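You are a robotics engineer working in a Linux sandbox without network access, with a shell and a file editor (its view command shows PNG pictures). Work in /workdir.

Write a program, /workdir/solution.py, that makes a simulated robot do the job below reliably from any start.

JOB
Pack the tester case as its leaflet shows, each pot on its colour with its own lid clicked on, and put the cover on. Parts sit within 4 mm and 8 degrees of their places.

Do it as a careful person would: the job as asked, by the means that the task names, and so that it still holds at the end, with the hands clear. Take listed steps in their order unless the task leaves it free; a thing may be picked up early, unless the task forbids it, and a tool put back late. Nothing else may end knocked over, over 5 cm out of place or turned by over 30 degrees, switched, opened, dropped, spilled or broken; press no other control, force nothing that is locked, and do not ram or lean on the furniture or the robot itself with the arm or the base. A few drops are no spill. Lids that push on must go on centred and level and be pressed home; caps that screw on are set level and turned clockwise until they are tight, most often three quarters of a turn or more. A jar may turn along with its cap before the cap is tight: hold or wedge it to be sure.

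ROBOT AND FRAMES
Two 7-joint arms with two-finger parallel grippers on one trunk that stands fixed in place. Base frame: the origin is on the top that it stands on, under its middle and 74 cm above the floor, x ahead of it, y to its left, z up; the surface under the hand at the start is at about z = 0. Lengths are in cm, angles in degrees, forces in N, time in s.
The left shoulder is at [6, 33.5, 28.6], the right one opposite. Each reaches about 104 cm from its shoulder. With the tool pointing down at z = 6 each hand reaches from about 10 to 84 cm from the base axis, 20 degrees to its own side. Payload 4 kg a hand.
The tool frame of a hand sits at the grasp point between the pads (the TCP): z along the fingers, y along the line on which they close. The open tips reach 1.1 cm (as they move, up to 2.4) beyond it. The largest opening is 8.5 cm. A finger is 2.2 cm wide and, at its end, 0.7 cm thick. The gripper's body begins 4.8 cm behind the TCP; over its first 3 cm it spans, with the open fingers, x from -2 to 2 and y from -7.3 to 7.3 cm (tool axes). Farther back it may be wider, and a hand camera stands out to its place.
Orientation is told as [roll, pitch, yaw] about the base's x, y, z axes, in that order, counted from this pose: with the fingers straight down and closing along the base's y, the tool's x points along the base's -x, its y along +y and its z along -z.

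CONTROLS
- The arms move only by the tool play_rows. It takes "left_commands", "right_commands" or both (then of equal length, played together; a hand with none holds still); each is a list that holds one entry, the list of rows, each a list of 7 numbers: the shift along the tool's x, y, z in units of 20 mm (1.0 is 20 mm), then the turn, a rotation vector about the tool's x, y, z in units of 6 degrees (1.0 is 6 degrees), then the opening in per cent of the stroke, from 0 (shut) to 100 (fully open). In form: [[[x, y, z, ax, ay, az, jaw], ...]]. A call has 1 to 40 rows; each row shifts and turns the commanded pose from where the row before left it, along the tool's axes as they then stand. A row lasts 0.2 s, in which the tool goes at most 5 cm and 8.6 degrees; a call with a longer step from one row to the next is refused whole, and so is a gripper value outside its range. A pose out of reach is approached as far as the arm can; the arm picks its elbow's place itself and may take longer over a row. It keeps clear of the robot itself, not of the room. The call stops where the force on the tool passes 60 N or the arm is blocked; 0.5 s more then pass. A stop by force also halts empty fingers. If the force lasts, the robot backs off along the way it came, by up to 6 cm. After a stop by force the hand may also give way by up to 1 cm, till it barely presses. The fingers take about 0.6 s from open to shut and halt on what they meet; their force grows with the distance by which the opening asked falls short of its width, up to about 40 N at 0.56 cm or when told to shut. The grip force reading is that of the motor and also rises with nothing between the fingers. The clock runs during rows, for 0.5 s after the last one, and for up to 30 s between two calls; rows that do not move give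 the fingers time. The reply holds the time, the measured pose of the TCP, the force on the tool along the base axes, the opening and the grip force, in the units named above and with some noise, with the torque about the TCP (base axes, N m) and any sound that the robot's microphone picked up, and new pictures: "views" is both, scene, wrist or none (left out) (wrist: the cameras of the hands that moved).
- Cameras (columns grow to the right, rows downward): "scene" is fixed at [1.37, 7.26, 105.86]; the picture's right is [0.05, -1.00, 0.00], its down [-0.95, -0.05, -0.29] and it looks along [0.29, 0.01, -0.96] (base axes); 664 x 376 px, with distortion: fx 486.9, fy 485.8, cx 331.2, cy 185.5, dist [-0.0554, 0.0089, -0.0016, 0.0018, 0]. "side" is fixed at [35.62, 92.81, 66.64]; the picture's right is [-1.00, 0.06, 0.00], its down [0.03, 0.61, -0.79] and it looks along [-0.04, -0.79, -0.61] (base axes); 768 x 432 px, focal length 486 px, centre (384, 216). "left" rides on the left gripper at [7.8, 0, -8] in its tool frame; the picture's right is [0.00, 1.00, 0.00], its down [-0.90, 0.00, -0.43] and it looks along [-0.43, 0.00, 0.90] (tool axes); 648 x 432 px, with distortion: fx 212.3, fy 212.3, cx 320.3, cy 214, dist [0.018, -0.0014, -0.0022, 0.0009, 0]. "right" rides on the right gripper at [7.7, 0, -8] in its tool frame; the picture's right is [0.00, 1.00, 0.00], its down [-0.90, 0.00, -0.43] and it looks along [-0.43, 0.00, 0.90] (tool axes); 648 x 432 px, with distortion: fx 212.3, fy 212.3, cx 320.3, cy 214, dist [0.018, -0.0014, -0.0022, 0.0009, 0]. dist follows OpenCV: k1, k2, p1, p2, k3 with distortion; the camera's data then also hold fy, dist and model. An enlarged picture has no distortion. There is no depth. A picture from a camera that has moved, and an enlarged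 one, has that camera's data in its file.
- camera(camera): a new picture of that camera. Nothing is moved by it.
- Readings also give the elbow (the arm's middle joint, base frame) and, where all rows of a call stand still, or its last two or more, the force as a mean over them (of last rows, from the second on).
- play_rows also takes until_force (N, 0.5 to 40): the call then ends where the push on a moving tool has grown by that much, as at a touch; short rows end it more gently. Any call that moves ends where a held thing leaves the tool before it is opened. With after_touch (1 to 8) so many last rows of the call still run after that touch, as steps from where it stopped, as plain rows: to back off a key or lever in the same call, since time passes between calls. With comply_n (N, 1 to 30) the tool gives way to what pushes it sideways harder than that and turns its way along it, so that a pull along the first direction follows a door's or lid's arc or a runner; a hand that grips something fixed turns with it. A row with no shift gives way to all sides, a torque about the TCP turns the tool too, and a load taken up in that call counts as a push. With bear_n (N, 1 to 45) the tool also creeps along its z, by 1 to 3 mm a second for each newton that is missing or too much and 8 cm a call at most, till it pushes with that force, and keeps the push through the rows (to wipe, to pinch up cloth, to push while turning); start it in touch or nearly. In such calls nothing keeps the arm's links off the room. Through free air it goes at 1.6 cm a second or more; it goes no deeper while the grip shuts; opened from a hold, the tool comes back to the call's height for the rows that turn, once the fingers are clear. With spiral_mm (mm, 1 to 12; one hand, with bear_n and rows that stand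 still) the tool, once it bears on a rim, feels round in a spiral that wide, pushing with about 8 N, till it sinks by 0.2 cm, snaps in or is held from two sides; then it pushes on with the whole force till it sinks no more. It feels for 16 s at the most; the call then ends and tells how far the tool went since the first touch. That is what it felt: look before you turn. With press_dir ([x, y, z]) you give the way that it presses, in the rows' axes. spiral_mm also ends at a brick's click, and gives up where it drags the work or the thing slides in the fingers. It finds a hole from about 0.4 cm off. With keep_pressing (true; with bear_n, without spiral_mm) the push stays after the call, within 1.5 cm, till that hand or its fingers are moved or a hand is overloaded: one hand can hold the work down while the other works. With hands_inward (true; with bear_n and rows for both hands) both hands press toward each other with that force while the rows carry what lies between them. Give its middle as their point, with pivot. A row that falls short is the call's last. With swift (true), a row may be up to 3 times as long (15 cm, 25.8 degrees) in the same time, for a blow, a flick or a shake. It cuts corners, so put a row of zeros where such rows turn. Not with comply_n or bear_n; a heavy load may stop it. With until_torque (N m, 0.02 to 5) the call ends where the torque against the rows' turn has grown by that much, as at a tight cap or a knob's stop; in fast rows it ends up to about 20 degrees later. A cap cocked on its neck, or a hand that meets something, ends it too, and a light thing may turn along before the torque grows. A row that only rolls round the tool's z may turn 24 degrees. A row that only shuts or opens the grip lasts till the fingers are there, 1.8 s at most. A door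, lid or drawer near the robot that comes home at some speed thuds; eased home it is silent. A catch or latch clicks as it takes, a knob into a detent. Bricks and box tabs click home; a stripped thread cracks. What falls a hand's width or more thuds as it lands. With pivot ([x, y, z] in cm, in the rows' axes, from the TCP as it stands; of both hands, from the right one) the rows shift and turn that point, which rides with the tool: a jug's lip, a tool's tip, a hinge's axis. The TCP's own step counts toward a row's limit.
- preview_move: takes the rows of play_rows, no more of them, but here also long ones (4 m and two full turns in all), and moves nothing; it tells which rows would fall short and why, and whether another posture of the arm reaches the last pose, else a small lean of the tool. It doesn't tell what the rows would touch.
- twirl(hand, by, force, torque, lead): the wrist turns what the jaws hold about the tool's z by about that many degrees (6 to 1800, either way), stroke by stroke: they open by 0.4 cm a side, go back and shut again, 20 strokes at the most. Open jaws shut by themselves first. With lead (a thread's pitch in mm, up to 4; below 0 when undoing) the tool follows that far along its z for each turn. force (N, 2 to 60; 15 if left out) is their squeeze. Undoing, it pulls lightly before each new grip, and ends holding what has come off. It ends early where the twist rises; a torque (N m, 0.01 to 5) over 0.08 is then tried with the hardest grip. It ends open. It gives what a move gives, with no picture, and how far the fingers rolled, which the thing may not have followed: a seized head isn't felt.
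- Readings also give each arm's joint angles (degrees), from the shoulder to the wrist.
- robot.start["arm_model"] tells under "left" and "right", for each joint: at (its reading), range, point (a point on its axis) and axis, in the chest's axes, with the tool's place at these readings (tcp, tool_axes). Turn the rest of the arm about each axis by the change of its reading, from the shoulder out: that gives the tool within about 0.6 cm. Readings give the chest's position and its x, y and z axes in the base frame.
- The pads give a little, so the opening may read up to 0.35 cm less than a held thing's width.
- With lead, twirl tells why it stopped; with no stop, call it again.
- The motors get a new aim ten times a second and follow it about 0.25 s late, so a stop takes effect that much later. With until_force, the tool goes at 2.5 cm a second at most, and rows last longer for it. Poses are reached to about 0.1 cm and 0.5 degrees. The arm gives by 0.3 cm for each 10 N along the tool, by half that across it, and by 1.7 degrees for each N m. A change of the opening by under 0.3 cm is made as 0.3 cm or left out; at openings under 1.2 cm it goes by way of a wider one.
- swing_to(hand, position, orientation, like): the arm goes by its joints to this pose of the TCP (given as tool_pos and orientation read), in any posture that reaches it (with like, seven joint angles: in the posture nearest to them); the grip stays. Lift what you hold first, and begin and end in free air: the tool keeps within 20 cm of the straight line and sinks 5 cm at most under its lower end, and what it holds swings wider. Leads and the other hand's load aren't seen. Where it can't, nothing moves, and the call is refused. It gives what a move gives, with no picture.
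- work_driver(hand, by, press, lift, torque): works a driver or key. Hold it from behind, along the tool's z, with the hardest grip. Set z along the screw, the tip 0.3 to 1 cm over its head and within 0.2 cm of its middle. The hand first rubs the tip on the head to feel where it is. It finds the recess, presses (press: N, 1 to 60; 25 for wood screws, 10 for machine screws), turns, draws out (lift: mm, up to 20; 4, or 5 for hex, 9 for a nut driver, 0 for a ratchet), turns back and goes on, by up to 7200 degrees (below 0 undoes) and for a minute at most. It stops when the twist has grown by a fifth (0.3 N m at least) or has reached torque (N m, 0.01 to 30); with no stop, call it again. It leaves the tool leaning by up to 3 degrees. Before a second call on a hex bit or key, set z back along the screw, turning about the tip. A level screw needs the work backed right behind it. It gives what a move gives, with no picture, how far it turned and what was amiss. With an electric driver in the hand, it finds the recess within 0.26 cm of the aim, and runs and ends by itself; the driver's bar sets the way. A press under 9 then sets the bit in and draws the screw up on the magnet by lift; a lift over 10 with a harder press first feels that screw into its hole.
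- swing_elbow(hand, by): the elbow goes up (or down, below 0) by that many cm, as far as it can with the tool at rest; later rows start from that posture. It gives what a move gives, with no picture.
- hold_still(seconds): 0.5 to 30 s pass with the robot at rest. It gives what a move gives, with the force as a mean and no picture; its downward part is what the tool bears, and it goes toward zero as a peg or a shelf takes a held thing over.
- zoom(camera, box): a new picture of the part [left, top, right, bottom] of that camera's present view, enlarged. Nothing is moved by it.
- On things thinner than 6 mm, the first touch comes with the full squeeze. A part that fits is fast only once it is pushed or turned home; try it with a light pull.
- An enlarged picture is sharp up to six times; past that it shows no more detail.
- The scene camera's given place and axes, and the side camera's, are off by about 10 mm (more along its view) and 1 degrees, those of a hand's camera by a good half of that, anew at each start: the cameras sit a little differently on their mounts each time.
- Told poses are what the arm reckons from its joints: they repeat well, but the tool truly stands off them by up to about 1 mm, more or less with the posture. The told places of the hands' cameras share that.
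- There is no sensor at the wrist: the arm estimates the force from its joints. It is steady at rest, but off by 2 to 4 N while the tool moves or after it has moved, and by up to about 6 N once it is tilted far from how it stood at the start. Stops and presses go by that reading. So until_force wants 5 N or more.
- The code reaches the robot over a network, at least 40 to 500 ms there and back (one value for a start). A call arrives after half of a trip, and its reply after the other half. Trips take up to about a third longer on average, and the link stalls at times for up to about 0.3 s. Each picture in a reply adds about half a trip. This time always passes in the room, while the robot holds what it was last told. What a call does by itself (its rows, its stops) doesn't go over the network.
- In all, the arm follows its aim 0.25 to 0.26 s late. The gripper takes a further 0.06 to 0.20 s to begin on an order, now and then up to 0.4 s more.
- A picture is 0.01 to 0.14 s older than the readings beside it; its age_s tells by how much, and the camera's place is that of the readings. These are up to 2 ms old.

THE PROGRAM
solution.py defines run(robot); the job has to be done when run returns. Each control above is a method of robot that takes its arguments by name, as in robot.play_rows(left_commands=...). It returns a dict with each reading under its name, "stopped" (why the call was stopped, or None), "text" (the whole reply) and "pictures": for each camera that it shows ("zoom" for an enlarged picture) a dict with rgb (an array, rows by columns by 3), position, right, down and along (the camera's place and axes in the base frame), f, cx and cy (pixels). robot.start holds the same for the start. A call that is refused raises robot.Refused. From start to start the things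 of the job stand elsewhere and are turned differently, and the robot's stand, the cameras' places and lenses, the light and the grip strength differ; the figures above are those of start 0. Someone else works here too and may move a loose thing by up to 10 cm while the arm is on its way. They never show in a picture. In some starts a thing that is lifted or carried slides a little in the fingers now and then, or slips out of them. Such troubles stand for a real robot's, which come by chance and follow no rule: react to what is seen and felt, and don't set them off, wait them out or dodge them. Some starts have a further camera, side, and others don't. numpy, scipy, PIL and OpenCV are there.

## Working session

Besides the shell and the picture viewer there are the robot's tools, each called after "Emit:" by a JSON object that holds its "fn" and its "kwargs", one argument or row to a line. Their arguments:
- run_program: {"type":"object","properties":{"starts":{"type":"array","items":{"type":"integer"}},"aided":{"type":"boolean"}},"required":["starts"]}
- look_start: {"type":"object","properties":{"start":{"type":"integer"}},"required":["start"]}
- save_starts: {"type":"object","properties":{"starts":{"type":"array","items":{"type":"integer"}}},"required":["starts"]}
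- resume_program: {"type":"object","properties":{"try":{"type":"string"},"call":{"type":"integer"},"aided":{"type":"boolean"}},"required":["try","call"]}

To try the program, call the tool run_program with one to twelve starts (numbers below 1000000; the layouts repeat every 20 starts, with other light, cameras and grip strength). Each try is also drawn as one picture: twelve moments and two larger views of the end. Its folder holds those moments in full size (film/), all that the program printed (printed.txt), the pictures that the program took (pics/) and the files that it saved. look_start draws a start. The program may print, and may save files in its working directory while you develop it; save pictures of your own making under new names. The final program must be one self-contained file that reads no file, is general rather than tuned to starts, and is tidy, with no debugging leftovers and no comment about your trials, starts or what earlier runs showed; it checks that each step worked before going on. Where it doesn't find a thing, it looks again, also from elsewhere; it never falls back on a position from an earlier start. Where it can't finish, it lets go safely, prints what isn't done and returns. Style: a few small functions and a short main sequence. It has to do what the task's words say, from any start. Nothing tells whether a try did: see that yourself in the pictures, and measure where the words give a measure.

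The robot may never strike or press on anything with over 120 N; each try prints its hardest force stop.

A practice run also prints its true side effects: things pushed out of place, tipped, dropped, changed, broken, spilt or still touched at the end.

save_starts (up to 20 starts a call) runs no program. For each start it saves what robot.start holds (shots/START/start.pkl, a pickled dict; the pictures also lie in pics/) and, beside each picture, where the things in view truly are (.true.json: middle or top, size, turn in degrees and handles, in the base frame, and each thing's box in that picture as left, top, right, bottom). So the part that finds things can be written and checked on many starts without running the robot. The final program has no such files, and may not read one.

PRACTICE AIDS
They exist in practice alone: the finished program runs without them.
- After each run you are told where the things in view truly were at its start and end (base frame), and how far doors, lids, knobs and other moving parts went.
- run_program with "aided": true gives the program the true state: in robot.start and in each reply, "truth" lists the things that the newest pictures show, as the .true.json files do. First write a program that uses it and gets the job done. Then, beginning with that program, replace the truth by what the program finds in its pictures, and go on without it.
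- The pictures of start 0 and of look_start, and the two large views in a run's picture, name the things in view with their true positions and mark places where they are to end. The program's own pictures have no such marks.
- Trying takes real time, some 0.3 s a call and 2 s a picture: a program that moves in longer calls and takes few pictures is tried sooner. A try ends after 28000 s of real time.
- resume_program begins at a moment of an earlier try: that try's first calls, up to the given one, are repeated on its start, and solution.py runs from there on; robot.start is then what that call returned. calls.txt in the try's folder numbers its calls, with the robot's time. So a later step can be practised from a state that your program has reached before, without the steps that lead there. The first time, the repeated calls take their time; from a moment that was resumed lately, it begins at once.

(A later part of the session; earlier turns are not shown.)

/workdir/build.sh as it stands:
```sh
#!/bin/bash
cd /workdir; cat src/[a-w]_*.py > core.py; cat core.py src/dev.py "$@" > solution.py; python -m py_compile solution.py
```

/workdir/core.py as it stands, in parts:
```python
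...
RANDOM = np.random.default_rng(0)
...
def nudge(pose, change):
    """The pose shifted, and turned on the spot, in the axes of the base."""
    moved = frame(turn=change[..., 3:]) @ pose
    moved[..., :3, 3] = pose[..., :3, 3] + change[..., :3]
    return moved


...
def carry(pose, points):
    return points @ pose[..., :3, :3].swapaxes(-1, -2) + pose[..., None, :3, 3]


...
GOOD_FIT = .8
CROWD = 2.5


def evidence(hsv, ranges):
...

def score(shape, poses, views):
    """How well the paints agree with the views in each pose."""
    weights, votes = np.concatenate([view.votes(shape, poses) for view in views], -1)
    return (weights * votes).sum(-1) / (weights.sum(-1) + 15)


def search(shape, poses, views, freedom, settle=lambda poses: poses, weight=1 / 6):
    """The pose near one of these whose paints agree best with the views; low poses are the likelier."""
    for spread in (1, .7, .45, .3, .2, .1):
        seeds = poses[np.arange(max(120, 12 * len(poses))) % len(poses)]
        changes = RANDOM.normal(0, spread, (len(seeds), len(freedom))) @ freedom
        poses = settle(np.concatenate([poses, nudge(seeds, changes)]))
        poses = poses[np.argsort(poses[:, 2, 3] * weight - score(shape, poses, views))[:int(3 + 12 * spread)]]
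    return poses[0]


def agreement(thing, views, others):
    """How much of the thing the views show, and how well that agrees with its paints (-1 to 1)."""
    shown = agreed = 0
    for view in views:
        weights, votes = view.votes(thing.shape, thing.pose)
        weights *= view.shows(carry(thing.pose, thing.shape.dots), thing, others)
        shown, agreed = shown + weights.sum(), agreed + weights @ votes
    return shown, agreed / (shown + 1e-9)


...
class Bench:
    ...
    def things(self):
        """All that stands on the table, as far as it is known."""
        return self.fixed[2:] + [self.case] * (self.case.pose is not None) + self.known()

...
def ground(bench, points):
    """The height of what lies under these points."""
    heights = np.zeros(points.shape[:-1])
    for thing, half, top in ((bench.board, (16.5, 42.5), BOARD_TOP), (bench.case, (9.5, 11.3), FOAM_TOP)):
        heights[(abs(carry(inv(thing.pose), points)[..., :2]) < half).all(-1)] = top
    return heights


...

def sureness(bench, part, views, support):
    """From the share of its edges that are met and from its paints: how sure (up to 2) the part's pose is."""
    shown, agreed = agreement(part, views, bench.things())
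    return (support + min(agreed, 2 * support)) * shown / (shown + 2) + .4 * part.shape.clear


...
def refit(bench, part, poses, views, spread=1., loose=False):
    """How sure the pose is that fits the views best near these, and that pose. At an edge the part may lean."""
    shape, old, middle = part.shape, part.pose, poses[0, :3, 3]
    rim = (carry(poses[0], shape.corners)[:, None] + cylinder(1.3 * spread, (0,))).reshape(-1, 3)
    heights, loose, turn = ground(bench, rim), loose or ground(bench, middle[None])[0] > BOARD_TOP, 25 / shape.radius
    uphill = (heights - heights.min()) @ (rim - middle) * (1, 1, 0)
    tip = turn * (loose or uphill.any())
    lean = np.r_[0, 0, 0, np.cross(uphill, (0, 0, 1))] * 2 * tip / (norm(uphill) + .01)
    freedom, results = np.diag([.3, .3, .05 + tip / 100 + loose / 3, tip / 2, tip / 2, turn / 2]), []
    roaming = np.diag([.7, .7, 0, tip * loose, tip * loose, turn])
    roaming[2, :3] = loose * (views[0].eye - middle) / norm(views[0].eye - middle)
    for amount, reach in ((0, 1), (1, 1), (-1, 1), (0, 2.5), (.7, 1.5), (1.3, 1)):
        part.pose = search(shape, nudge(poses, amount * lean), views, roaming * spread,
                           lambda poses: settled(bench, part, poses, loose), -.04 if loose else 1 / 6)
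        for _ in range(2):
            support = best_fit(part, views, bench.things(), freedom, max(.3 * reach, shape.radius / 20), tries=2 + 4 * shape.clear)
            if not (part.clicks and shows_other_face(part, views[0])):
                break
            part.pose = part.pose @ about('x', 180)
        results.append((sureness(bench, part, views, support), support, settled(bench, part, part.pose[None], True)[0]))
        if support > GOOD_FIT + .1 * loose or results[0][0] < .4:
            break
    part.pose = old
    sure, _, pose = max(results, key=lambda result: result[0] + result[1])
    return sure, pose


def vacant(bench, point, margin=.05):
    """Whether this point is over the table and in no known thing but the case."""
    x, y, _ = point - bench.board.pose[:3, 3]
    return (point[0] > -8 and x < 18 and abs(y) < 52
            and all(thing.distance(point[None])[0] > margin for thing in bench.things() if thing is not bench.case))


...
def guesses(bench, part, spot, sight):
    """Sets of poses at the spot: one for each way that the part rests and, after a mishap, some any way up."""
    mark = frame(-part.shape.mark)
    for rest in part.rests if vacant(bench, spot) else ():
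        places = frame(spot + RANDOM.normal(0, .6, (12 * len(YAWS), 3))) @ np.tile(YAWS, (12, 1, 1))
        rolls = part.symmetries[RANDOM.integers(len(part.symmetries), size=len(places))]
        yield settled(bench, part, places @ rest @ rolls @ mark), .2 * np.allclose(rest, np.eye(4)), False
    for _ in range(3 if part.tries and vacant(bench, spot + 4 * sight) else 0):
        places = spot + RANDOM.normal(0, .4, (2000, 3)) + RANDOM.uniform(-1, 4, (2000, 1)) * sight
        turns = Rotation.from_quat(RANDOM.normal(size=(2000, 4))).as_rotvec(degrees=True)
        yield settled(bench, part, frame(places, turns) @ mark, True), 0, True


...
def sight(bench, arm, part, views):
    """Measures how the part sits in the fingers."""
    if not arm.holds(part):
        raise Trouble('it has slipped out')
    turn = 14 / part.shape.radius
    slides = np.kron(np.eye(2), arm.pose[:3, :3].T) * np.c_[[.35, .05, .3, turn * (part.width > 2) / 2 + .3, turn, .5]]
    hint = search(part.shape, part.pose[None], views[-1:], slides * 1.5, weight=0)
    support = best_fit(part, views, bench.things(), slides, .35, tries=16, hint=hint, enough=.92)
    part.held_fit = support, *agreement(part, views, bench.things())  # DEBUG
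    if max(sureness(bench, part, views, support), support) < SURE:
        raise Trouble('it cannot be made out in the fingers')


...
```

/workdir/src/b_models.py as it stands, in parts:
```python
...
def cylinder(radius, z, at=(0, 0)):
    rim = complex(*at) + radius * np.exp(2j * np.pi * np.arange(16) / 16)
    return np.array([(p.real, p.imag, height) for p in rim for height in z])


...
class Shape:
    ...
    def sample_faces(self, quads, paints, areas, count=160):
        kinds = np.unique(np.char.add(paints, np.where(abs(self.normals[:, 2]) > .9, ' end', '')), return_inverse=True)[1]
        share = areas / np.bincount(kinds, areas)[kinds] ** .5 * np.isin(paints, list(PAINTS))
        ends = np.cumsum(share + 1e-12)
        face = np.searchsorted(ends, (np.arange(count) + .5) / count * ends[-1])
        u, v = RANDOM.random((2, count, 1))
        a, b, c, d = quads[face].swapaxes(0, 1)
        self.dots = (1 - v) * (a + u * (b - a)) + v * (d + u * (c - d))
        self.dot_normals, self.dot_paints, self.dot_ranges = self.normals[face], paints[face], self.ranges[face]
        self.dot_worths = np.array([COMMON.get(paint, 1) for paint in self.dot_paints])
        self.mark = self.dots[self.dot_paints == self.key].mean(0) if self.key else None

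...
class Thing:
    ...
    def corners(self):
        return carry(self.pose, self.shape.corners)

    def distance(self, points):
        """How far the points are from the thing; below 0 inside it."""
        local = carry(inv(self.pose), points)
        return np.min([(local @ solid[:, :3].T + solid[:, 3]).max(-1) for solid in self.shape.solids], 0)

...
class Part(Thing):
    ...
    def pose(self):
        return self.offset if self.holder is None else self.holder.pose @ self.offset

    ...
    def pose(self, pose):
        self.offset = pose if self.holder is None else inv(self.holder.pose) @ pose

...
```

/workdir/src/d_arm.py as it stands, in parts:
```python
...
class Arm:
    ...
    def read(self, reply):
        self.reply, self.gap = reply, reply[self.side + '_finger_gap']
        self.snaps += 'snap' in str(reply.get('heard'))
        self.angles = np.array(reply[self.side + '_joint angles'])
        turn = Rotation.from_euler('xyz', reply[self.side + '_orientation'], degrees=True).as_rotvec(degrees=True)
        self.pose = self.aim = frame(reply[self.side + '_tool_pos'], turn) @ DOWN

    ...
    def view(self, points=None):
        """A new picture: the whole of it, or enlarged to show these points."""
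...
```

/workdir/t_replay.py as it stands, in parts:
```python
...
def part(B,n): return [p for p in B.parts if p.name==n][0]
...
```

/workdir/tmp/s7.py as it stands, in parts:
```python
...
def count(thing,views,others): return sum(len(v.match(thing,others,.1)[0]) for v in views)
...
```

View /workdir/tmp/a.png

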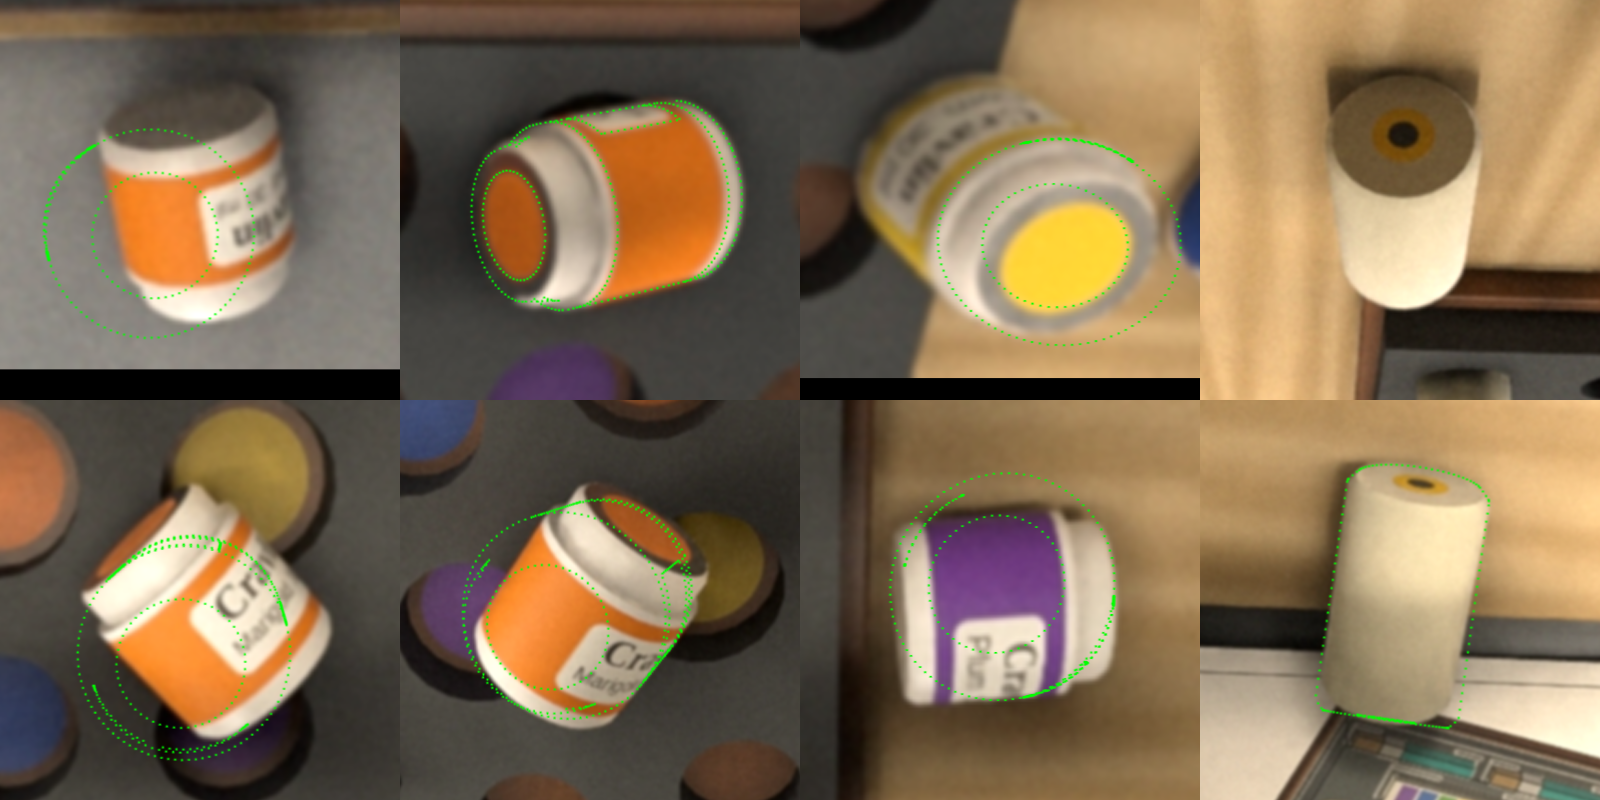

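```bash
cd /workdir && cat > ed.py <<'EOF'
def sub(f,a,b):
    s=open(f).read(); assert s.count(a)==1,(f,a,s.count(a)); open(f,'w').write(s.replace(a,b))
def cut(f,a,b,new):
    s=open(f).read(); i=s.index(a); j=s.index(b,i); open(f,'w').write(s[:i]+new+s[j:])
A,M,V,D,E,F,G=['src/%s.py'%n for n in 'a_geometry b_models c_vision d_arm e_bench f_finding g_handling'.split()]
EOF
python - <<'EOF'
from ed import *
sub(M,"        self.mark = ","        self.dot_areas = areas[face] / (share[face] + 1e-12) * ends[-1] / count\n        self.mark = ")
cut(V,'def score(','def agreement','''def score(shape, poses, views):
    """How well the paints agree with the views in each pose, and how much of the pictures that explains."""
    weights, votes = np.stack([view.votes(shape, poses) for view in views], 1)
    eyes = np.array([view.eye for view in views])[:, None]
    sizes = (eyes[..., 2] / norm(eyes - poses[:, :3, 3], axis=-1) / shape.radius) ** 2
    return (weights * votes).sum((0, 2)) / (weights.sum((0, 2)) + 15) + AREA * (weights * votes @ shape.dot_areas * sizes).mean(0)


def search(shape, poses, views, freedom, settle=lambda poses: poses, weight=0):
    """The pose near one of these whose paints agree best with the views; with a weight, low poses are the likelier."""
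    for spread in (1, .7, .45, .3, .2, .1):
        seeds = poses[np.arange(max(120, 12 * len(poses))) % len(poses)]
        changes = RANDOM.normal(0, spread, (len(seeds), len(freedom))) @ freedom
        poses = settle(np.concatenate([poses, nudge(seeds, changes)]))
        poses = poses[np.argsort(poses[:, 2, 3] * weight - score(shape, poses, views))[:int(3 + 12 * spread)]]
    return poses[0]


''')
sub(V,"CROWD = 2.5\n","CROWD = 2.5\nAREA = .5\n")
sub(G,"slides * 1.5, weight=0)","slides * 1.5)")
sub(F,"-.04 if loose else 1 / 6)",".02 if loose else .25)")
sub(F,"3 if part.tries and vacant(bench, spot + 4 * sight) else 0","3 if part.tries and not part.shape.clear and vacant(bench, spot + 4 * sight) else 0")
sub(F,'''    return (support + min(agreed, 2 * support)) * shown / (shown + 2) + .4 * part.shape.clear''','''    return (support + min(agreed, 2 * support)) * shown / (shown + 2) + .4 * part.shape.clear - oddness(bench, part) / 8''')
sub(F,'''def sureness(''','''def oddness(bench, part):
    """How far the part's pose is from resting on something: the gap under its middle, in cm."""
    points = np.vstack([part.corners(), carry(part.pose, part.shape.dots)])
    gaps = np.min([points[:, 2] - ground(bench, points)] + [other.distance(points) for other in bench.things() if other is not part], 0)
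    sides = (points - part.pose[:3, 3]) @ cylinder(1, (0,)).T > -.1
    return np.where(sides, gaps[:, None], 9).min(0).max().clip(.3, 4) - .3 if part.holder is None else 0


def sureness(''')
EOF
./build.sh; export OMP_NUM_THREADS=1 OPENBLAS_NUM_THREADS=1; timeout 570 python t_drops.py
```

```text
MISS 33 32 far orange pot z 1.8 tilt 90
BAD 33 160 far red lid sure 1.78 err [0.22 0.27 0.53] z 5.2 tilt 85/122 8s
BAD 34 45 far yellow pot sure 1.14 err [-2.69 -3.75 -2.99] z 5.3 tilt 40/0 10s
?none 34 114 far blue lid
MISS 34 155 near roller z 2.4 tilt 90
MISS 34 181 far swatch book z 2.3 tilt 31
BAD 34 202 far brush sure 1.41 err [-0.15  0.13  0.3 ] z 1.5 tilt 26/0 7s
BAD 34 203 near brush sure 1.41 err [0.27 0.03 0.16] z 1.5 tilt 7/0 4s
BAD 34 211 far brush sure 1.47 err [ -3.33 -10.24   2.06] z 2.7 tilt 75/14 7s
MISS 37 29 far orange pot z 5.1 tilt 90
MISS 37 66 near orange pot z 5.1 tilt 90
BAD 37 135 far green lid sure 1.72 err [-0.24  0.2   1.23] z 1.5 tilt 49/180 8s
BAD 37 136 near green lid sure 1.68 err [-0.37 -0.1   0.28] z 1.5 tilt 171/180 3s
BAD 37 195 far roller sure 1.05 err [-0.23  0.08  0.11] z 2.4 tilt 52/89 6s
MISS 40 293 far cover z 4.7 tilt 3
BAD 40 301 far brush sure 1.38 err [4.24 8.54 0.55] z 1.5 tilt 63/0 12s
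BAD 41 29 far orange pot sure 1.20 err [0.1  0.21 0.02] z 4.4 tilt 140/60 7s
BAD 41 188 far brush sure 1.56 err [-0.14  0.2  -0.48] z 5.0 tilt 37/15 7s
BAD 41 189 near brush sure 1.56 err [ 0.03 -0.23  0.16] z 5.0 tilt 6/15 3s
BAD 42 190 far brush sure 1.63 err [-0.06  0.05 -0.59] z 5.3 tilt 26/0 2s
BAD 42 194 near brush sure 1.13 err [-0.08 -0.66  2.14] z 5.3 tilt 53/0 3s
BAD 42 211 far cover sure 1.34 err [ 0.48 -1.08  0.65] z 7.1 tilt 0/8 21s
{'ok': 72, 'BAD': 15, 'MISS': 6, '? ': 12, '?none': 1} 336s
```

```bash
cd /workdir && ls && wc -l src/* && cat src/a_geometry.py src/b_models.py
```

```text
__pycache__
base.py
build.sh
bundle.py
bundle2.py
col.py
core.py
ed.py
fake.py
fitcase.py
geo.py
kin.py
mont.py
off.py
pics
prof.py
runs
seg.sh
shots
solution.py
src
start0
t_bias.py
t_cand.py
t_case.py
t_cover.py
t_crop.py
t_drops.py
t_dry.py
t_face.py
t_find.py
t_held.py
t_look.py
t_paint.py
t_plan.py
t_replay.py
t_route.py
t_stuck.py
t_survey.py
tmp
truth.py
   89 src/a_geometry.py
  252 src/b_models.py
  184 src/c_vision.py
  132 src/d_arm.py
   76 src/dev.py
  211 src/e_bench.py
  218 src/f_finding.py
  322 src/g_handling.py
   46 src/x_collect.py
   34 src/x_drop.py
 1564 total
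"""Packs the tester case in the order of its leaflet and puts the cover on.

Every thing is a small painted 3-D model that is fitted to the pictures of the hand cameras.
Lengths are in cm and angles in degrees; poses are 4 x 4 matrices, singly or in stacks.
"""
import contextlib
import copy
import functools
import itertools

import cv2
import numpy as np
from numpy.linalg import inv, norm
from scipy.optimize import least_squares
from scipy.spatial import ConvexHull
from scipy.spatial.transform import Rotation

RANDOM = np.random.default_rng(0)


class Trouble(Exception):
    """A step did not work."""


# ---------------------------------------------------------------- poses

def frame(shift=(0, 0, 0), turn=(0, 0, 0)):
    """The pose with this shift and rotation vector."""
    shift, turn = np.broadcast_arrays(np.asarray(shift, float), np.radians(turn))
    pose = np.zeros(shift.shape[:-1] + (4, 4))
    pose[..., :3, :3] = Rotation.from_rotvec(turn.reshape(-1, 3)).as_matrix().reshape(turn.shape + (3,))
    pose[..., :3, 3], pose[..., 3, 3] = shift, 1
    return pose


def from_axes(axes, position):
    return np.vstack([np.column_stack([*axes, position]), [0, 0, 0, 1]])


def turn_of(pose):
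    return np.degrees(Rotation.from_matrix(pose[..., :3, :3]).as_rotvec())


def about(axis, angles):
    return frame(turn=np.multiply.outer(angles, np.eye(3)['xyz'.index(axis)]))


def products(first, second):
    """Every pose of one stack times every pose of another."""
    return (first.reshape(-1, 1, 4, 4) @ second.reshape(1, -1, 4, 4)).reshape(-1, 4, 4)


def nudge(pose, change):
    """The pose shifted, and turned on the spot, in the axes of the base."""
    moved = frame(turn=change[..., 3:]) @ pose
    moved[..., :3, 3] = pose[..., :3, 3] + change[..., :3]
    return moved


def raised(pose, height):
    return frame([0, 0, height]) @ pose


def carry(pose, points):
    return points @ pose[..., :3, :3].swapaxes(-1, -2) + pose[..., None, :3, 3]


def tilt(pose):
    return np.degrees(np.arccos(np.clip(pose[..., 2, 2], -1, 1)))


def apart(first, second):
    """The distance and the angle between two poses."""
    return norm((first - second)[..., :3, 3], axis=-1), norm(turn_of(inv(first) @ second), axis=-1)


def between(start, end):
    """The change that nudges one pose into another."""
    return np.r_[end[:3, 3] - start[:3, 3], turn_of(end @ inv(start))]


def line(start, end, step=4.8, turn=8.3):
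    """Poses after start that lead straight to end."""
    change = between(start, end)
    count = int(max(norm(change[:3]) / step, norm(change[3:]) / turn)) + 1
    return nudge(start, np.outer(np.arange(1, count + 1) / count, change))


DOWN = about('y', 180)


# ---------------------------------------------------------------- models

COLOURS = ('red', 'orange', 'yellow', 'green', 'blue', 'purple')
PAINTS = {  # ranges of hue, saturation and brightness after white balance
    'red': ((-14, 17), (.3, 2), (.1, 2)), 'orange': ((15, 35), (.57, 2), (.2, 2)),
    'yellow': ((36, 64), (.45, 2), (.2, 2)), 'green': ((62, 145), (.2, 2), (.1, 2)),
    'teal': ((135, 198), (.22, 2), (.1, 2)), 'blue': ((203, 250), (.15, 2), (.1, 2)),
    'purple': ((252, 335), (.15, 2), (.1, 2)), 'wood': ((24, 44), (.34, .66), (.25, 2)),
    'cream': ((33, 66), (.14, .42), (.35, 2)), 'white': ((-200, 200), (-1, .4), (.3, 2)),
    'dark': ((-200, 200), (-1, 2), (-1, .55)), 'pale': ((-200, 200), (-1, .32), (-1, 2)),
    'gold': ((37, 66), (.32, 2), (.2, 2))}
COMMON = {'white': .25, 'pale': .25, 'cream': .5}  # paints that count for less where they are met
WOOD_RGB = np.array([185, 148, 100])
BOARD_TOP, FLOOR, FOAM_TOP = .9, 1.9, 3.3
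WELLS = [(x, y) for x in (6.8, 1.4) for y in (8.2, 2.8, -2.6)]
ROLLER_WELLS = [(6.8, -8.3), (1.4, -8.3)]
SLOTS = [(-3.63, 0, 1.6, 6.1, 2.5), (-7.73, 5.5, .88, 4.85, 3), (-7.73, -5.5, .88, 4.85, 3)]


def box(x, y, z):
    return np.array(list(itertools.product(x, y, z)), float)


def cylinder(radius, z, at=(0, 0)):
    rim = complex(*at) + radius * np.exp(2j * np.pi * np.arange(16) / 16)
    return np.array([(p.real, p.imag, height) for p in rim for height in z])


def planes(corners):
    return np.unique(ConvexHull(corners).equations.round(4), axis=0)


def loft(profile, core=(0, 0), at=(0, 0)):
    """A skin round a core rectangle, from rows of radius, height and the paint that follows."""
    rim = np.exp(2j * np.pi * (np.arange(40) + .5) / 40)
    corner = np.sign(rim.real) * core[0] + 1j * np.sign(rim.imag) * core[1]
    rings = np.array([complex(*at) + radius * rim + corner * (radius > 0) for radius, *_ in profile])
    heights = np.array([[row[1]] * len(rim) for row in profile])
    return np.stack([rings.real, rings.imag, heights], -1), [row[2] for row in profile[:-1]]


def block(half, z, radius, top, side, at=(0, 0)):
    """The skin of a box with rounded edges."""
    bend = [(max(radius * np.sin(a), .001), radius * (1 - np.cos(a))) for a in np.radians([0, 30, 60, 90])]
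    profile = [(0, z[0], side)] + [(r, z[0] + dz, side) for r, dz in bend]
    profile += [(r, z[1] - dz, top) for r, dz in bend[::-1]] + [(0, z[1])]
    return loft(profile, np.subtract(half, radius), at)


def patch(half, z, paint, at=(0, 0)):
    """The skin of a flat painted rectangle."""
    return loft([(.02, z, 'margin'), (.01, z, paint), (0, z)], half, at)


class Shape:
    """Painted faces with sample dots, the edges between the faces, and convex solids."""

    def __init__(self, skins, solids, key=None, clear=False, bores=np.zeros((0, 3)), fine=.12):
        self.key, self.clear, self.bores = key, clear, bores
        self.corners, self.solids = np.vstack(solids), [planes(solid) for solid in solids]
        self.radius = norm(self.corners, axis=1).max()
        self.spacing = .1 + self.radius / 40
        quads, paints, sides = [], [], []
        for rings, band_paints in skins:
            ahead = np.roll(rings, -1, 1)
            number = len(paints) + np.arange(rings[1:, :, 0].size).reshape(len(rings) - 1, -1)
            quads.append(np.stack([rings[:-1], ahead[:-1], ahead[1:], rings[1:]], 2).reshape(-1, 4, 3))
            paints += [face for paint in band_paints for face in np.broadcast_to(paint, rings.shape[1])]
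            sides += [(face, other, 1) for face, other in zip(number[1:].flat, number[:-1].flat)]
            sides += [(face, other, 3) for face, other in zip(number.flat, np.roll(number, 1, 1).flat)]
        quads, paints = np.concatenate(quads), np.array(paints)
        normals = np.cross(quads[:, 2] - quads[:, 0], quads[:, 3] - quads[:, 1]) / 2
        areas = norm(normals, axis=1) + 1e-12
        self.normals, self.middles = normals / areas[:, None], quads.mean(1)
        self.ranges = np.array([PAINTS.get(paint, np.zeros((3, 2))) for paint in paints], float)
        self.sample_edges(quads, paints, np.array(sides), fine)
        self.sample_faces(quads, paints, areas)

    def sample_edges(self, quads, paints, sides, fine):
        starts = quads[sides[:, 0], 0]
        runs = quads[sides[:, 0], sides[:, 2]] - starts
        counts = norm(runs, axis=1) / np.clip(norm(runs, axis=1) / 12, fine, self.spacing)
        marks = np.arange(counts.sum())
        edge = np.searchsorted(counts.cumsum()[:-1], marks, 'right')
        self.tangents = runs[edge] / norm(runs[edge], axis=1)[:, None]
        self.edges = starts[edge] + runs[edge] * (1 - (counts.cumsum()[edge] - marks) / counts[edge])[:, None]
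        self.between = sides[edge, :2]
        self.border = np.not_equal(*paints[self.between].T)

    def sample_faces(self, quads, paints, areas, count=160):
        kinds = np.unique(np.char.add(paints, np.where(abs(self.normals[:, 2]) > .9, ' end', '')), return_inverse=True)[1]
        share = areas / np.bincount(kinds, areas)[kinds] ** .5 * np.isin(paints, list(PAINTS))
        ends = np.cumsum(share + 1e-12)
        face = np.searchsorted(ends, (np.arange(count) + .5) / count * ends[-1])
        u, v = RANDOM.random((2, count, 1))
        a, b, c, d = quads[face].swapaxes(0, 1)
        self.dots = (1 - v) * (a + u * (b - a)) + v * (d + u * (c - d))
        self.dot_normals, self.dot_paints, self.dot_ranges = self.normals[face], paints[face], self.ranges[face]
        self.dot_worths = np.array([COMMON.get(paint, 1) for paint in self.dot_paints])
        self.dot_areas = areas[face] / (share[face] + 1e-12) * ends[-1] / count
        self.mark = self.dots[self.dot_paints == self.key].mean(0) if self.key else None

    def outline(self, eye):
        """Which edge samples show as a contour or a change of paint, and which of their two faces show."""
        facing = (((eye - self.middles) * self.normals).sum(1) > 0)[self.between]
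        return (facing.sum(1) == 1) | (facing.all(1) & self.border), facing


def case_shape():
    hull = [loft([(.01, z, 'shell'), (0, z)], half)[0][0] for half, z in
            (((10.15, 11.95), BOARD_TOP), ((10.15, 11.95), FLOOR), ((9.5, 11.3), FOAM_TOP), ((0, 0), FOAM_TOP))]
    skins = [(np.array(hull), ['shell'] * 3), loft([(.01, FOAM_TOP, 'dark'), (0, FOAM_TOP)], (9.4, 11.2))]
    bores = np.column_stack([WELLS + ROLLER_WELLS, [1.85] * 6 + [1.55] * 2])
    for (*at, radius), paint in zip(bores, COLOURS + ('base',) * 2):
        skins.append(loft([(radius + .1, FOAM_TOP, 'dark'), (radius, FOAM_TOP, 'dark'), (radius, FLOOR)], at=at))
        skins.append(loft([(1.6, FLOOR, 'base'), (1.5, FLOOR, paint), (0, FLOOR)], at=at))
    solids = [box((-10.15, 10.15), (-11.95, 11.95), (BOARD_TOP, FLOOR)), box((-9.5, 9.5), (-11.3, 11.3), (FLOOR, FOAM_TOP))]
    for (x, y, wide, long, gap), side in itertools.product(SLOTS, (1, -1)):
        solids.append(box((x - wide - .3, x + wide + .3), (y + side * gap, y + side * (long + .3)), (FOAM_TOP, 3.8)))
    return Shape(skins, solids, 'blue', bores=bores, fine=.5)


def pot_shape(colour):
    label = [colour] * 27 + ['pale'] * 13
    profile = [(0, -2, 'white'), (1.7, -2, 'white'), (1.8, -1.9, 'white'), (1.8, -1.6, colour), (1.8, -1.24, label),
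               (1.8, .57, colour), (1.8, .96, 'white'), (1.8, 1.2, 'white'), (1.6, 1.25, 'white'), (1.47, 2, 'white'), (1.05, 2, colour), (0, 2)]
    return Shape([loft(profile)], [cylinder(1.8, (-2, 1.2)), cylinder(1.55, (1.2, 2))], colour)


def lid_shape(colour):
    profile = [(1.6, -.6), (1.8, -.6), (1.9, -.5), (1.9, .5), (1.8, .6), (0, .6)]
    hollow = loft([(0, -.6, colour), (1.6, -.6, 'margin'), (1.61, -.6)])
    return Shape([loft([row + (colour,) for row in profile]), hollow], [cylinder(1.9, (-.6, .6))], colour)


def roller_shape():
    profile = [(0, -2.5, 'dark'), (.3, -2.5, 'gold'), (.6, -2.5, 'cream'), (1.32, -2.5, 'cream'), (1.5, -2.3, 'cream'),
               (1.5, 2.3, 'cream'), (1.32, 2.5, 'cream'), (.6, 2.5, 'gold'), (.3, 2.5, 'dark'), (0, 2.5)]
    return Shape([loft(profile)], [cylinder(1.5, (-2.5, 2.5))], 'cream')


def swatch_shape():
    skins = [block((6, 1.5), (-.7, .7), .14, 'card', 'card'), loft([(.01, .7, 'white'), (0, .7)], (1, 1.3), (4.8, 0))]
    skins += [patch((.65, 1.13), .71, colour, (2.94 - 1.5 * k, 0)) for k, colour in enumerate(COLOURS)]
    return Shape(skins, [box(np.linspace(-6, 6, 7), (-1.5, 1.5), (-.7, .7))], 'green')


def brush_shape():
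    pieces = [(-1.91, 2.87, .61, .61, .45, 'teal'), (1.77, .81, .81, .61, .15, 'pale'), (3.68, 1.1, .76, .5, .25, 'wood')]
    return Shape([block((long, wide), (-tall, tall), radius, paint, paint, (x, 0)) for x, long, wide, tall, radius, paint in pieces],
                 [box((x - long, x, x + long), (-wide, wide), (-tall, tall)) for x, long, wide, tall, *_ in pieces], 'teal')


def cover_shape():
    skins = [block((11.75, 9.95), (-4.1, 1.8), .01, 'glass', 'glass'), block((4, .79), (1.8, 4.15), .28, 'wood', 'wood'),
             loft([(5, 1.8, 'pale'), (2, 1.8)], (4, .8))]
    solids = [box(np.linspace(-11.75, 11.75, 9), np.linspace(-9.95, 9.95, 7), (-4.1, 1.8)), box((-4, 4), (-.8, .8), (1.8, 4.15))]
    return Shape(skins, solids, 'wood', clear=True)


def board_shape():
    skins = [block((16.5, 42.5), (0, BOARD_TOP), .01, 'top', 'shade'), loft([(4, 0, 'pale'), (.5, 0)], (16.5, 42.5)),
             loft([(3, BOARD_TOP, 'wood'), (.01, BOARD_TOP)], (13, 39))]
    return Shape(skins, [box((-16.5, 16.5), (-42.5, 42.5), (-1, BOARD_TOP))])


class Thing:
    """A shape and where it is believed to be."""

    def __init__(self, name, shape, pose=None):
        self.name, self.shape, self.pose = name, shape, pose

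    def corners(self):
        return carry(self.pose, self.shape.corners)

    def distance(self, points):
        """How far the points are from the thing; below 0 inside it."""
        local = carry(inv(self.pose), points)
        return np.min([(local @ solid[:, :3].T + solid[:, 3]).max(-1) for solid in self.shape.solids], 0)

    def hides(self, eye, points, margin):
        """Which points the thing, grown by a margin, hides from the eye."""
        local, hidden = carry(inv(self.pose), np.vstack([eye, points])), np.zeros(len(points), bool)
        if all(norm(np.cross(local[0], local[1:]), axis=1) > (self.shape.radius + 1) * norm(local[1:] - local[0], axis=1)):
            return hidden
        for solid in self.shape.solids:
            heights = local @ solid[:, :3].T + solid[:, 3] - margin
            fall = heights[0] - heights[1:] + 1e-9
            crossing = heights[0] / fall
            hidden |= np.where(fall > 0, crossing, 0).max(1) < np.where(fall < 0, crossing, 1).min(1).clip(max=1)
        eye, ends, bores = local[0], local[1:], self.shape.bores
        mouths = ends + (eye - ends) * ((FOAM_TOP - ends[:, 2:]) / (eye[2] - ends[:, 2:])).clip(min=0)
        return hidden & (norm(mouths[:, None, :2] - bores[:, :2], axis=-1) > bores[:, 2] - .05).all(1)


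class Part(Thing):
    """A thing to be packed. While a hand or the case holds it, its pose follows that holder."""

    def __init__(self, name, shape, seat, depth, rests, symmetries, width, grips):
        self.seat, self.depth, self.rests, self.symmetries = seat, depth, rests, symmetries
        self.width, self.grips, self.holder, self.last = width, grips, None, None
        self.clicks, self.sure, self.doubt, self.tries = name.endswith('lid'), 0, .85, 0
        super().__init__(name, shape)

    @property
    def pose(self):
        return self.offset if self.holder is None else self.holder.pose @ self.offset

    @pose.setter
    def pose(self, pose):
        self.offset = pose if self.holder is None else inv(self.holder.pose) @ pose

    def pass_to(self, holder):
        pose, self.holder = self.pose, holder
        self.pose = pose

    def forget(self):
        self.last, self.holder, self.offset = self.pose, None, None


def grips(width, depths, leans, along=(0,), turns=(0,)):
    """Tool poses that close along a part's y, lean about it, and reach down to these heights of the part."""
    poses = []
    for lowest, lean, x, turn in itertools.product(depths, leans, along, turns):
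        sine = np.sin(np.radians(lean))
        corner = np.clip(1.2 * sine, -.7, .7)
        on_pad = frame([corner, 0, -tip_reach(width)])
        poses.append(frame([x, 0, lowest + 1.1 * abs(sine) - corner * sine]) @ about('z', turn) @ about('y', lean) @ DOWN @ on_pad)
    return np.array(poses)


def leaflet():
    """The parts in the order of the leaflet."""
    spin, flat, flip = about('z', np.arange(0, 360, 15)), about('y', [0]), about('x', [0, 180])
    steep, slight = (0, -15, 15, -30, 30, -45, 45, -60, 60), (0, -12, 12, -25, 25)
    across = about('y', [-90, 90, -125, 125]) @ DOWN @ frame([0, 0, .8 - tip_reach(3.3)])
    parts = [Part(f'{colour} pot', pot_shape(colour), frame([*well, 3.9]), 1.4, about('y', [0, 90, 180]), spin, 3.6,
                  np.vstack([grips(3.6, (-.2,), steep), across])) for colour, well in zip(COLOURS, WELLS)]
    on_lid = products(flip, np.vstack([grips(3.8, (-.35, -.1), slight + (-45, 45)), grips(3.8, (-.35,), (0,), (-.6, .6))]))
    parts += [Part(f'{colour} lid', lid_shape(colour), frame([*well, 5.7]), .8, about('y', [0, 90]), spin, 3.8, on_lid)
              for colour, well in zip(COLOURS, WELLS)]
    roller, brush = roller_shape(), brush_shape()
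    parts += [Part('roller', roller, frame([*well, 4.4]), 1.4, about('y', [0, 90]), products(spin, flip), 3,
                   np.vstack([grips(3, (-.1,), steep), across[:2]])) for well in ROLLER_WELLS]
    parts += [Part('swatch book', swatch_shape(), frame([*SLOTS[0][:2], 4], [0, 0, 90]), .5, flat, flat, 3,
                   grips(3, (-.35, 0), slight, (0, -1, 1), (0, 180)))]
    parts += [Part('brush', brush, frame([*slot[:2], 3.9], [0, 0, -90]), .5, flat, flip, 1.2,
                   grips(1.2, (-.35, -.2), slight, (-.5, -1.5), (0, 180))) for slot in SLOTS[1:]]
    return parts + [Part('cover', cover_shape(), frame([0, 0, 6], [0, 0, 90]), 1.4, flat, about('z', [0, 180]), 1.6,
                         grips(1.6, (2.3,), steep[:7]))]
```

```bash
cd /workdir && cat src/c_vision.py
```

```text
# ---------------------------------------------------------------- vision

GOOD_FIT = .8
CROWD = 2.5
AREA = .5


def evidence(hsv, ranges):
    """From -1 to 1: how well these colours lie within the ranges of a paint."""
    away = abs(hsv - np.mean(ranges, -1))
    away[..., 0] = 180 - abs(180 - away[..., 0])
    return np.clip(((np.ptp(ranges, axis=-1) / 2 - away) / (3, .05, .05)).min(-1), -1, 1)


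def camera_pose(picture):
    return from_axes([picture[axis] for axis in ('right', 'down', 'along')], picture['position'])


class View:
    """A picture of a hand camera, without distortion and with the hand's own parts masked."""

    def __init__(self, picture, arm):
        self.f, self.centre, rgb = picture['f'], np.array([picture['cx'], picture['cy']]), picture['rgb']
        if 'dist' in picture:
            lens = np.array([[self.f, 0, picture['cx']], [0, self.f, picture['cy']], [0, 0, 1]])
            rgb = cv2.undistort(rgb, lens, np.array(picture['dist'], float))
        self.rgb = cv2.GaussianBlur(np.float32(rgb * arm.gains / 255), (0, 0), .8)
        self.hsv, self.glare = cv2.cvtColor(self.rgb, cv2.COLOR_RGB2HSV), rgb.min(-1) > 235
        self.arm, self.told = arm, camera_pose(picture)
        self.mask = np.pad(np.ones(np.subtract(rgb.shape[:2], 10), np.uint8), 5)
        for solid in finger_solids(arm.gap, .12) + PALM[:1]:
            outline = np.int32(self.project(carry(arm.pose, solid)))
            cv2.fillConvexPoly(self.mask, cv2.convexHull(outline), 0)

    @property
    def camera(self):
        return self.told @ self.arm.mount

    @property
    def eye(self):
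        return self.camera[:3, 3]

    def dehazed(self, thing):
        """This view without the milky veil that lies over the dark faces of the thing."""
        at, view = self.pixels(carry(thing.pose, thing.shape.dots[thing.shape.dot_paints == 'dark'])), copy.copy(self)
        if self.mask[at].any():
            veil = np.median(self.rgb[at][self.mask[at] > 0], 0)
            view.rgb = np.sqrt(np.clip(3 * (self.rgb ** 2 - veil ** 2) + .05, 0, 1))
            view.hsv = cv2.cvtColor(view.rgb, cv2.COLOR_RGB2HSV)
        return view

    def project(self, points):
        local = carry(inv(self.camera), points)
        return self.centre + self.f * local[..., :2] / local[..., 2:].clip(min=.5)

    def cast(self, pixels, height):
        """The points at this height that these pixels show."""
        rays = np.column_stack([(pixels - self.centre) / self.f, np.ones(len(pixels))]) @ self.camera[:3, :3].T
        return self.eye + rays * (height - self.eye[2]) / rays[:, 2:].clip(max=-.01)

    def pixels(self, points):
        column, row = np.moveaxis(self.project(points).round().astype(int), -1, 0)
        return row.clip(0, self.mask.shape[0] - 1), column.clip(0, self.mask.shape[1] - 1)

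    def blobs(self, paint):
        """The middle pixels of the patches of a paint that stand out from what is round them."""
        backdrop = cv2.resize(cv2.medianBlur(np.uint8(self.rgb[4::8, 4::8].clip(0, 1) * 255), 25), self.mask.shape[::-1]) / 255
        contrast = norm(np.subtract(*[rgb / (rgb.max(-1, keepdims=True) + .05) for rgb in (self.rgb, backdrop)]), axis=-1)
        found = np.uint8((evidence(self.hsv, PAINTS[paint]) > .3) & (contrast > .09)) & self.mask
        _, _, sizes, middles = cv2.connectedComponentsWithStats(cv2.morphologyEx(found, cv2.MORPH_OPEN, np.ones((3, 3))))
        return middles[1:][sizes[1:, -1] * (norm(self.cast(middles[1:], 2) - self.eye, axis=1) / self.f) ** 2 > 1]

    def votes(self, shape, poses):
        """For each pose and sample dot: how much it shows, and how well its paint agrees."""
        dots = carry(poses, shape.dots)
        sight = self.eye - dots
        facing = (sight * (shape.dot_normals @ poses[..., :3, :3].swapaxes(-1, -2))).sum(-1) / norm(sight, axis=-1)
        at = self.pixels(dots)
        return facing.clip(min=0) * self.mask[at] * ~self.glare[at], evidence(self.hsv[at], shape.dot_ranges).clip(max=shape.dot_worths)

    def shows(self, points, thing, others):
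        shown = self.mask[self.pixels(points)] > 0
        for other in others:
            if not other.shape.clear:
                shown &= ~other.hides(self.eye, points, -.1 if other is thing else .15)
        return shown

    def match(self, thing, others, reach):
        """Points on the thing's visible edges, their normals in the picture, the edges found there and their strength."""
        shape = thing.shape
        used, facing = shape.outline(carry(inv(thing.pose), self.eye[None]))
        used[used] = self.shows(carry(thing.pose, shape.edges[used]), thing, others)
        local, faces = shape.edges[used], shape.between[used]
        if not used.any():
            return local, local[:, :2], local[:, :2], local[:, 0]
        points = carry(thing.pose, local)
        pixels = self.project(points)
        along = self.project(carry(thing.pose, local + .01 * shape.tangents[used])) - pixels
        normals = along[:, ::-1] * (1, -1) / (norm(along, axis=1, keepdims=True) + 1e-9)
        scale = self.f / norm(points - self.eye, axis=1, keepdims=True)
        span, steps = np.maximum(reach * scale, 2) * normals, np.linspace(-1, 1, 33)
        trail = pixels[:, None] + steps[:, None] * span[:, None]
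        slope = norm(np.subtract(*self.beside(trail, normals * .7)), axis=-1)
        ahead, behind = self.beside(trail, normals * np.maximum(1.5, scale / 16), cv2.COLOR_RGB2HSV)
        sides = np.sign(((self.project(carry(thing.pose, shape.middles[faces])) - pixels[:, None]) * normals[:, None]).sum(-1))
        change = [evidence(ahead, ranges) - evidence(behind, ranges) for ranges in shape.ranges[faces.T][:, :, None]]
        painted = ((sides * facing[used]).T[..., None] * change).sum(0).clip(-1, 2)
        peak = (slope[:, 1:-1] >= slope[:, :-2]) & (slope[:, 1:-1] >= slope[:, 2:]) & (slope[:, 1:-1] > .012)
        best = (peak * (slope ** .5 * np.exp(painted / 2 - steps ** 2))[:, 1:-1]).argmax(1)
        before, top, after = np.take_along_axis(slope, best[:, None] + np.arange(3), 1).T
        shift = steps[best + 1] + ((after - before) / (2 * top - before - after + 1e-9)).clip(-1, 1) / 32
        shift[~peak.any(1)] = 50
        across, beside = abs((pixels[:, None] - pixels) @ np.stack([normals, normals[:, ::-1] * (1, -1)], -1)).transpose(2, 0, 1)
        crowded = (across > .5) & (across < CROWD) & (beside < .6 * shape.spacing * scale)
        found = points, normals / np.maximum(reach / 4 * scale, .4), pixels + shift[:, None] * span, (top / .08).clip(max=1)
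        return [item[~crowded.any(1)] for item in found]

    def beside(self, trail, offset, code=None):
        sides = [cv2.remap(self.rgb, np.float32(trail + sign * offset[:, None]), None, cv2.INTER_CUBIC) for sign in (1, -1)]
        return [cv2.cvtColor(side, code) for side in sides] if code else sides


def score(shape, poses, views):
    """How well the paints agree with the views in each pose, and how much of the pictures that explains."""
    weights, votes = np.stack([view.votes(shape, poses) for view in views], 1)
    eyes = np.array([view.eye for view in views])[:, None]
    sizes = (eyes[..., 2] / norm(eyes - poses[:, :3, 3], axis=-1) / shape.radius) ** 2
    return (weights * votes).sum((0, 2)) / (weights.sum((0, 2)) + 15) + AREA * (weights * votes @ shape.dot_areas * sizes).mean(0)


def search(shape, poses, views, freedom, settle=lambda poses: poses, weight=0):
    """The pose near one of these whose paints agree best with the views; with a weight, low poses are the likelier."""
    for spread in (1, .7, .45, .3, .2, .1):
        seeds = poses[np.arange(max(120, 12 * len(poses))) % len(poses)]
        changes = RANDOM.normal(0, spread, (len(seeds), len(freedom))) @ freedom
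        poses = settle(np.concatenate([poses, nudge(seeds, changes)]))
        poses = poses[np.argsort(poses[:, 2, 3] * weight - score(shape, poses, views))[:int(3 + 12 * spread)]]
    return poses[0]


def agreement(thing, views, others):
    """How much of the thing the views show, and how well that agrees with its paints (-1 to 1)."""
    shown = agreed = 0
    for view in views:
        weights, votes = view.votes(thing.shape, thing.pose)
        weights *= view.shows(carry(thing.pose, thing.shape.dots), thing, others)
        shown, agreed = shown + weights.sum(), agreed + weights @ votes
    return shown, agreed / (shown + 1e-9)


def fit(thing, views, others, freedom, reach=.3, riders=()):
    """Moves the thing, with its riders, onto the edges in the views. Returns the share of its edges that are met."""
    start, amounts = thing.pose, np.zeros(len(freedom))
    probes, pairs = np.vstack([amounts, .01 * np.eye(len(freedom))]), list(itertools.product(views, [thing, *riders]))
    for span in (reach, reach * .6, max(reach * .3, .1), .1):
        matches = [view.match(member, others, span) for view, member in pairs]
        for _ in range(4):
            shifts = nudge(start, (amounts + probes) @ freedom) @ inv(thing.pose)
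            misses = np.hstack([((view.project(carry(shifts, points)) - found) * normals).sum(-1)
                                for (view, _), (points, normals, found, _) in zip(pairs, matches)])
            slopes, weights = (misses[1:] - misses[0]) / .01, .2 / (1 + misses[0] ** 2 / 4) ** 2
            amounts -= np.linalg.solve(slopes * weights @ slopes.T + np.eye(len(freedom)),
                                       slopes * weights @ misses[0] + amounts)
        thing.pose = nudge(start, amounts @ freedom)
    return np.hstack([match[3] for match in matches]) @ (abs(misses[0]) < 2) / (misses.shape[1] + 5)


def best_fit(thing, views, others, freedom, reach, riders=(), tries=5, hint=None, enough=GOOD_FIT):
    """Fits the thing from its pose, from a hint and from poses round them, till it fits well. Returns that share."""
    start, results = thing.pose, []
    for k in range(1, tries + 1):
        support = fit(thing, views, others, freedom, reach, riders)
        distance, angle = apart(start, thing.pose)
        oddness = (distance + np.radians(angle) * thing.shape.radius) / 15
        results.append((support + agreement(thing, views, others)[1] / 2 - oddness, support, thing.pose))
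        _, support, best = max(results, key=lambda result: result[0])
        if support > enough:
            break
        scatter = RANDOM.normal(0, (k - 1) % 3, len(freedom)) @ freedom
        thing.pose = hint if k == 2 and hint is not None else nudge(best if k % 2 else start, scatter)
    thing.pose = best
    return support
```

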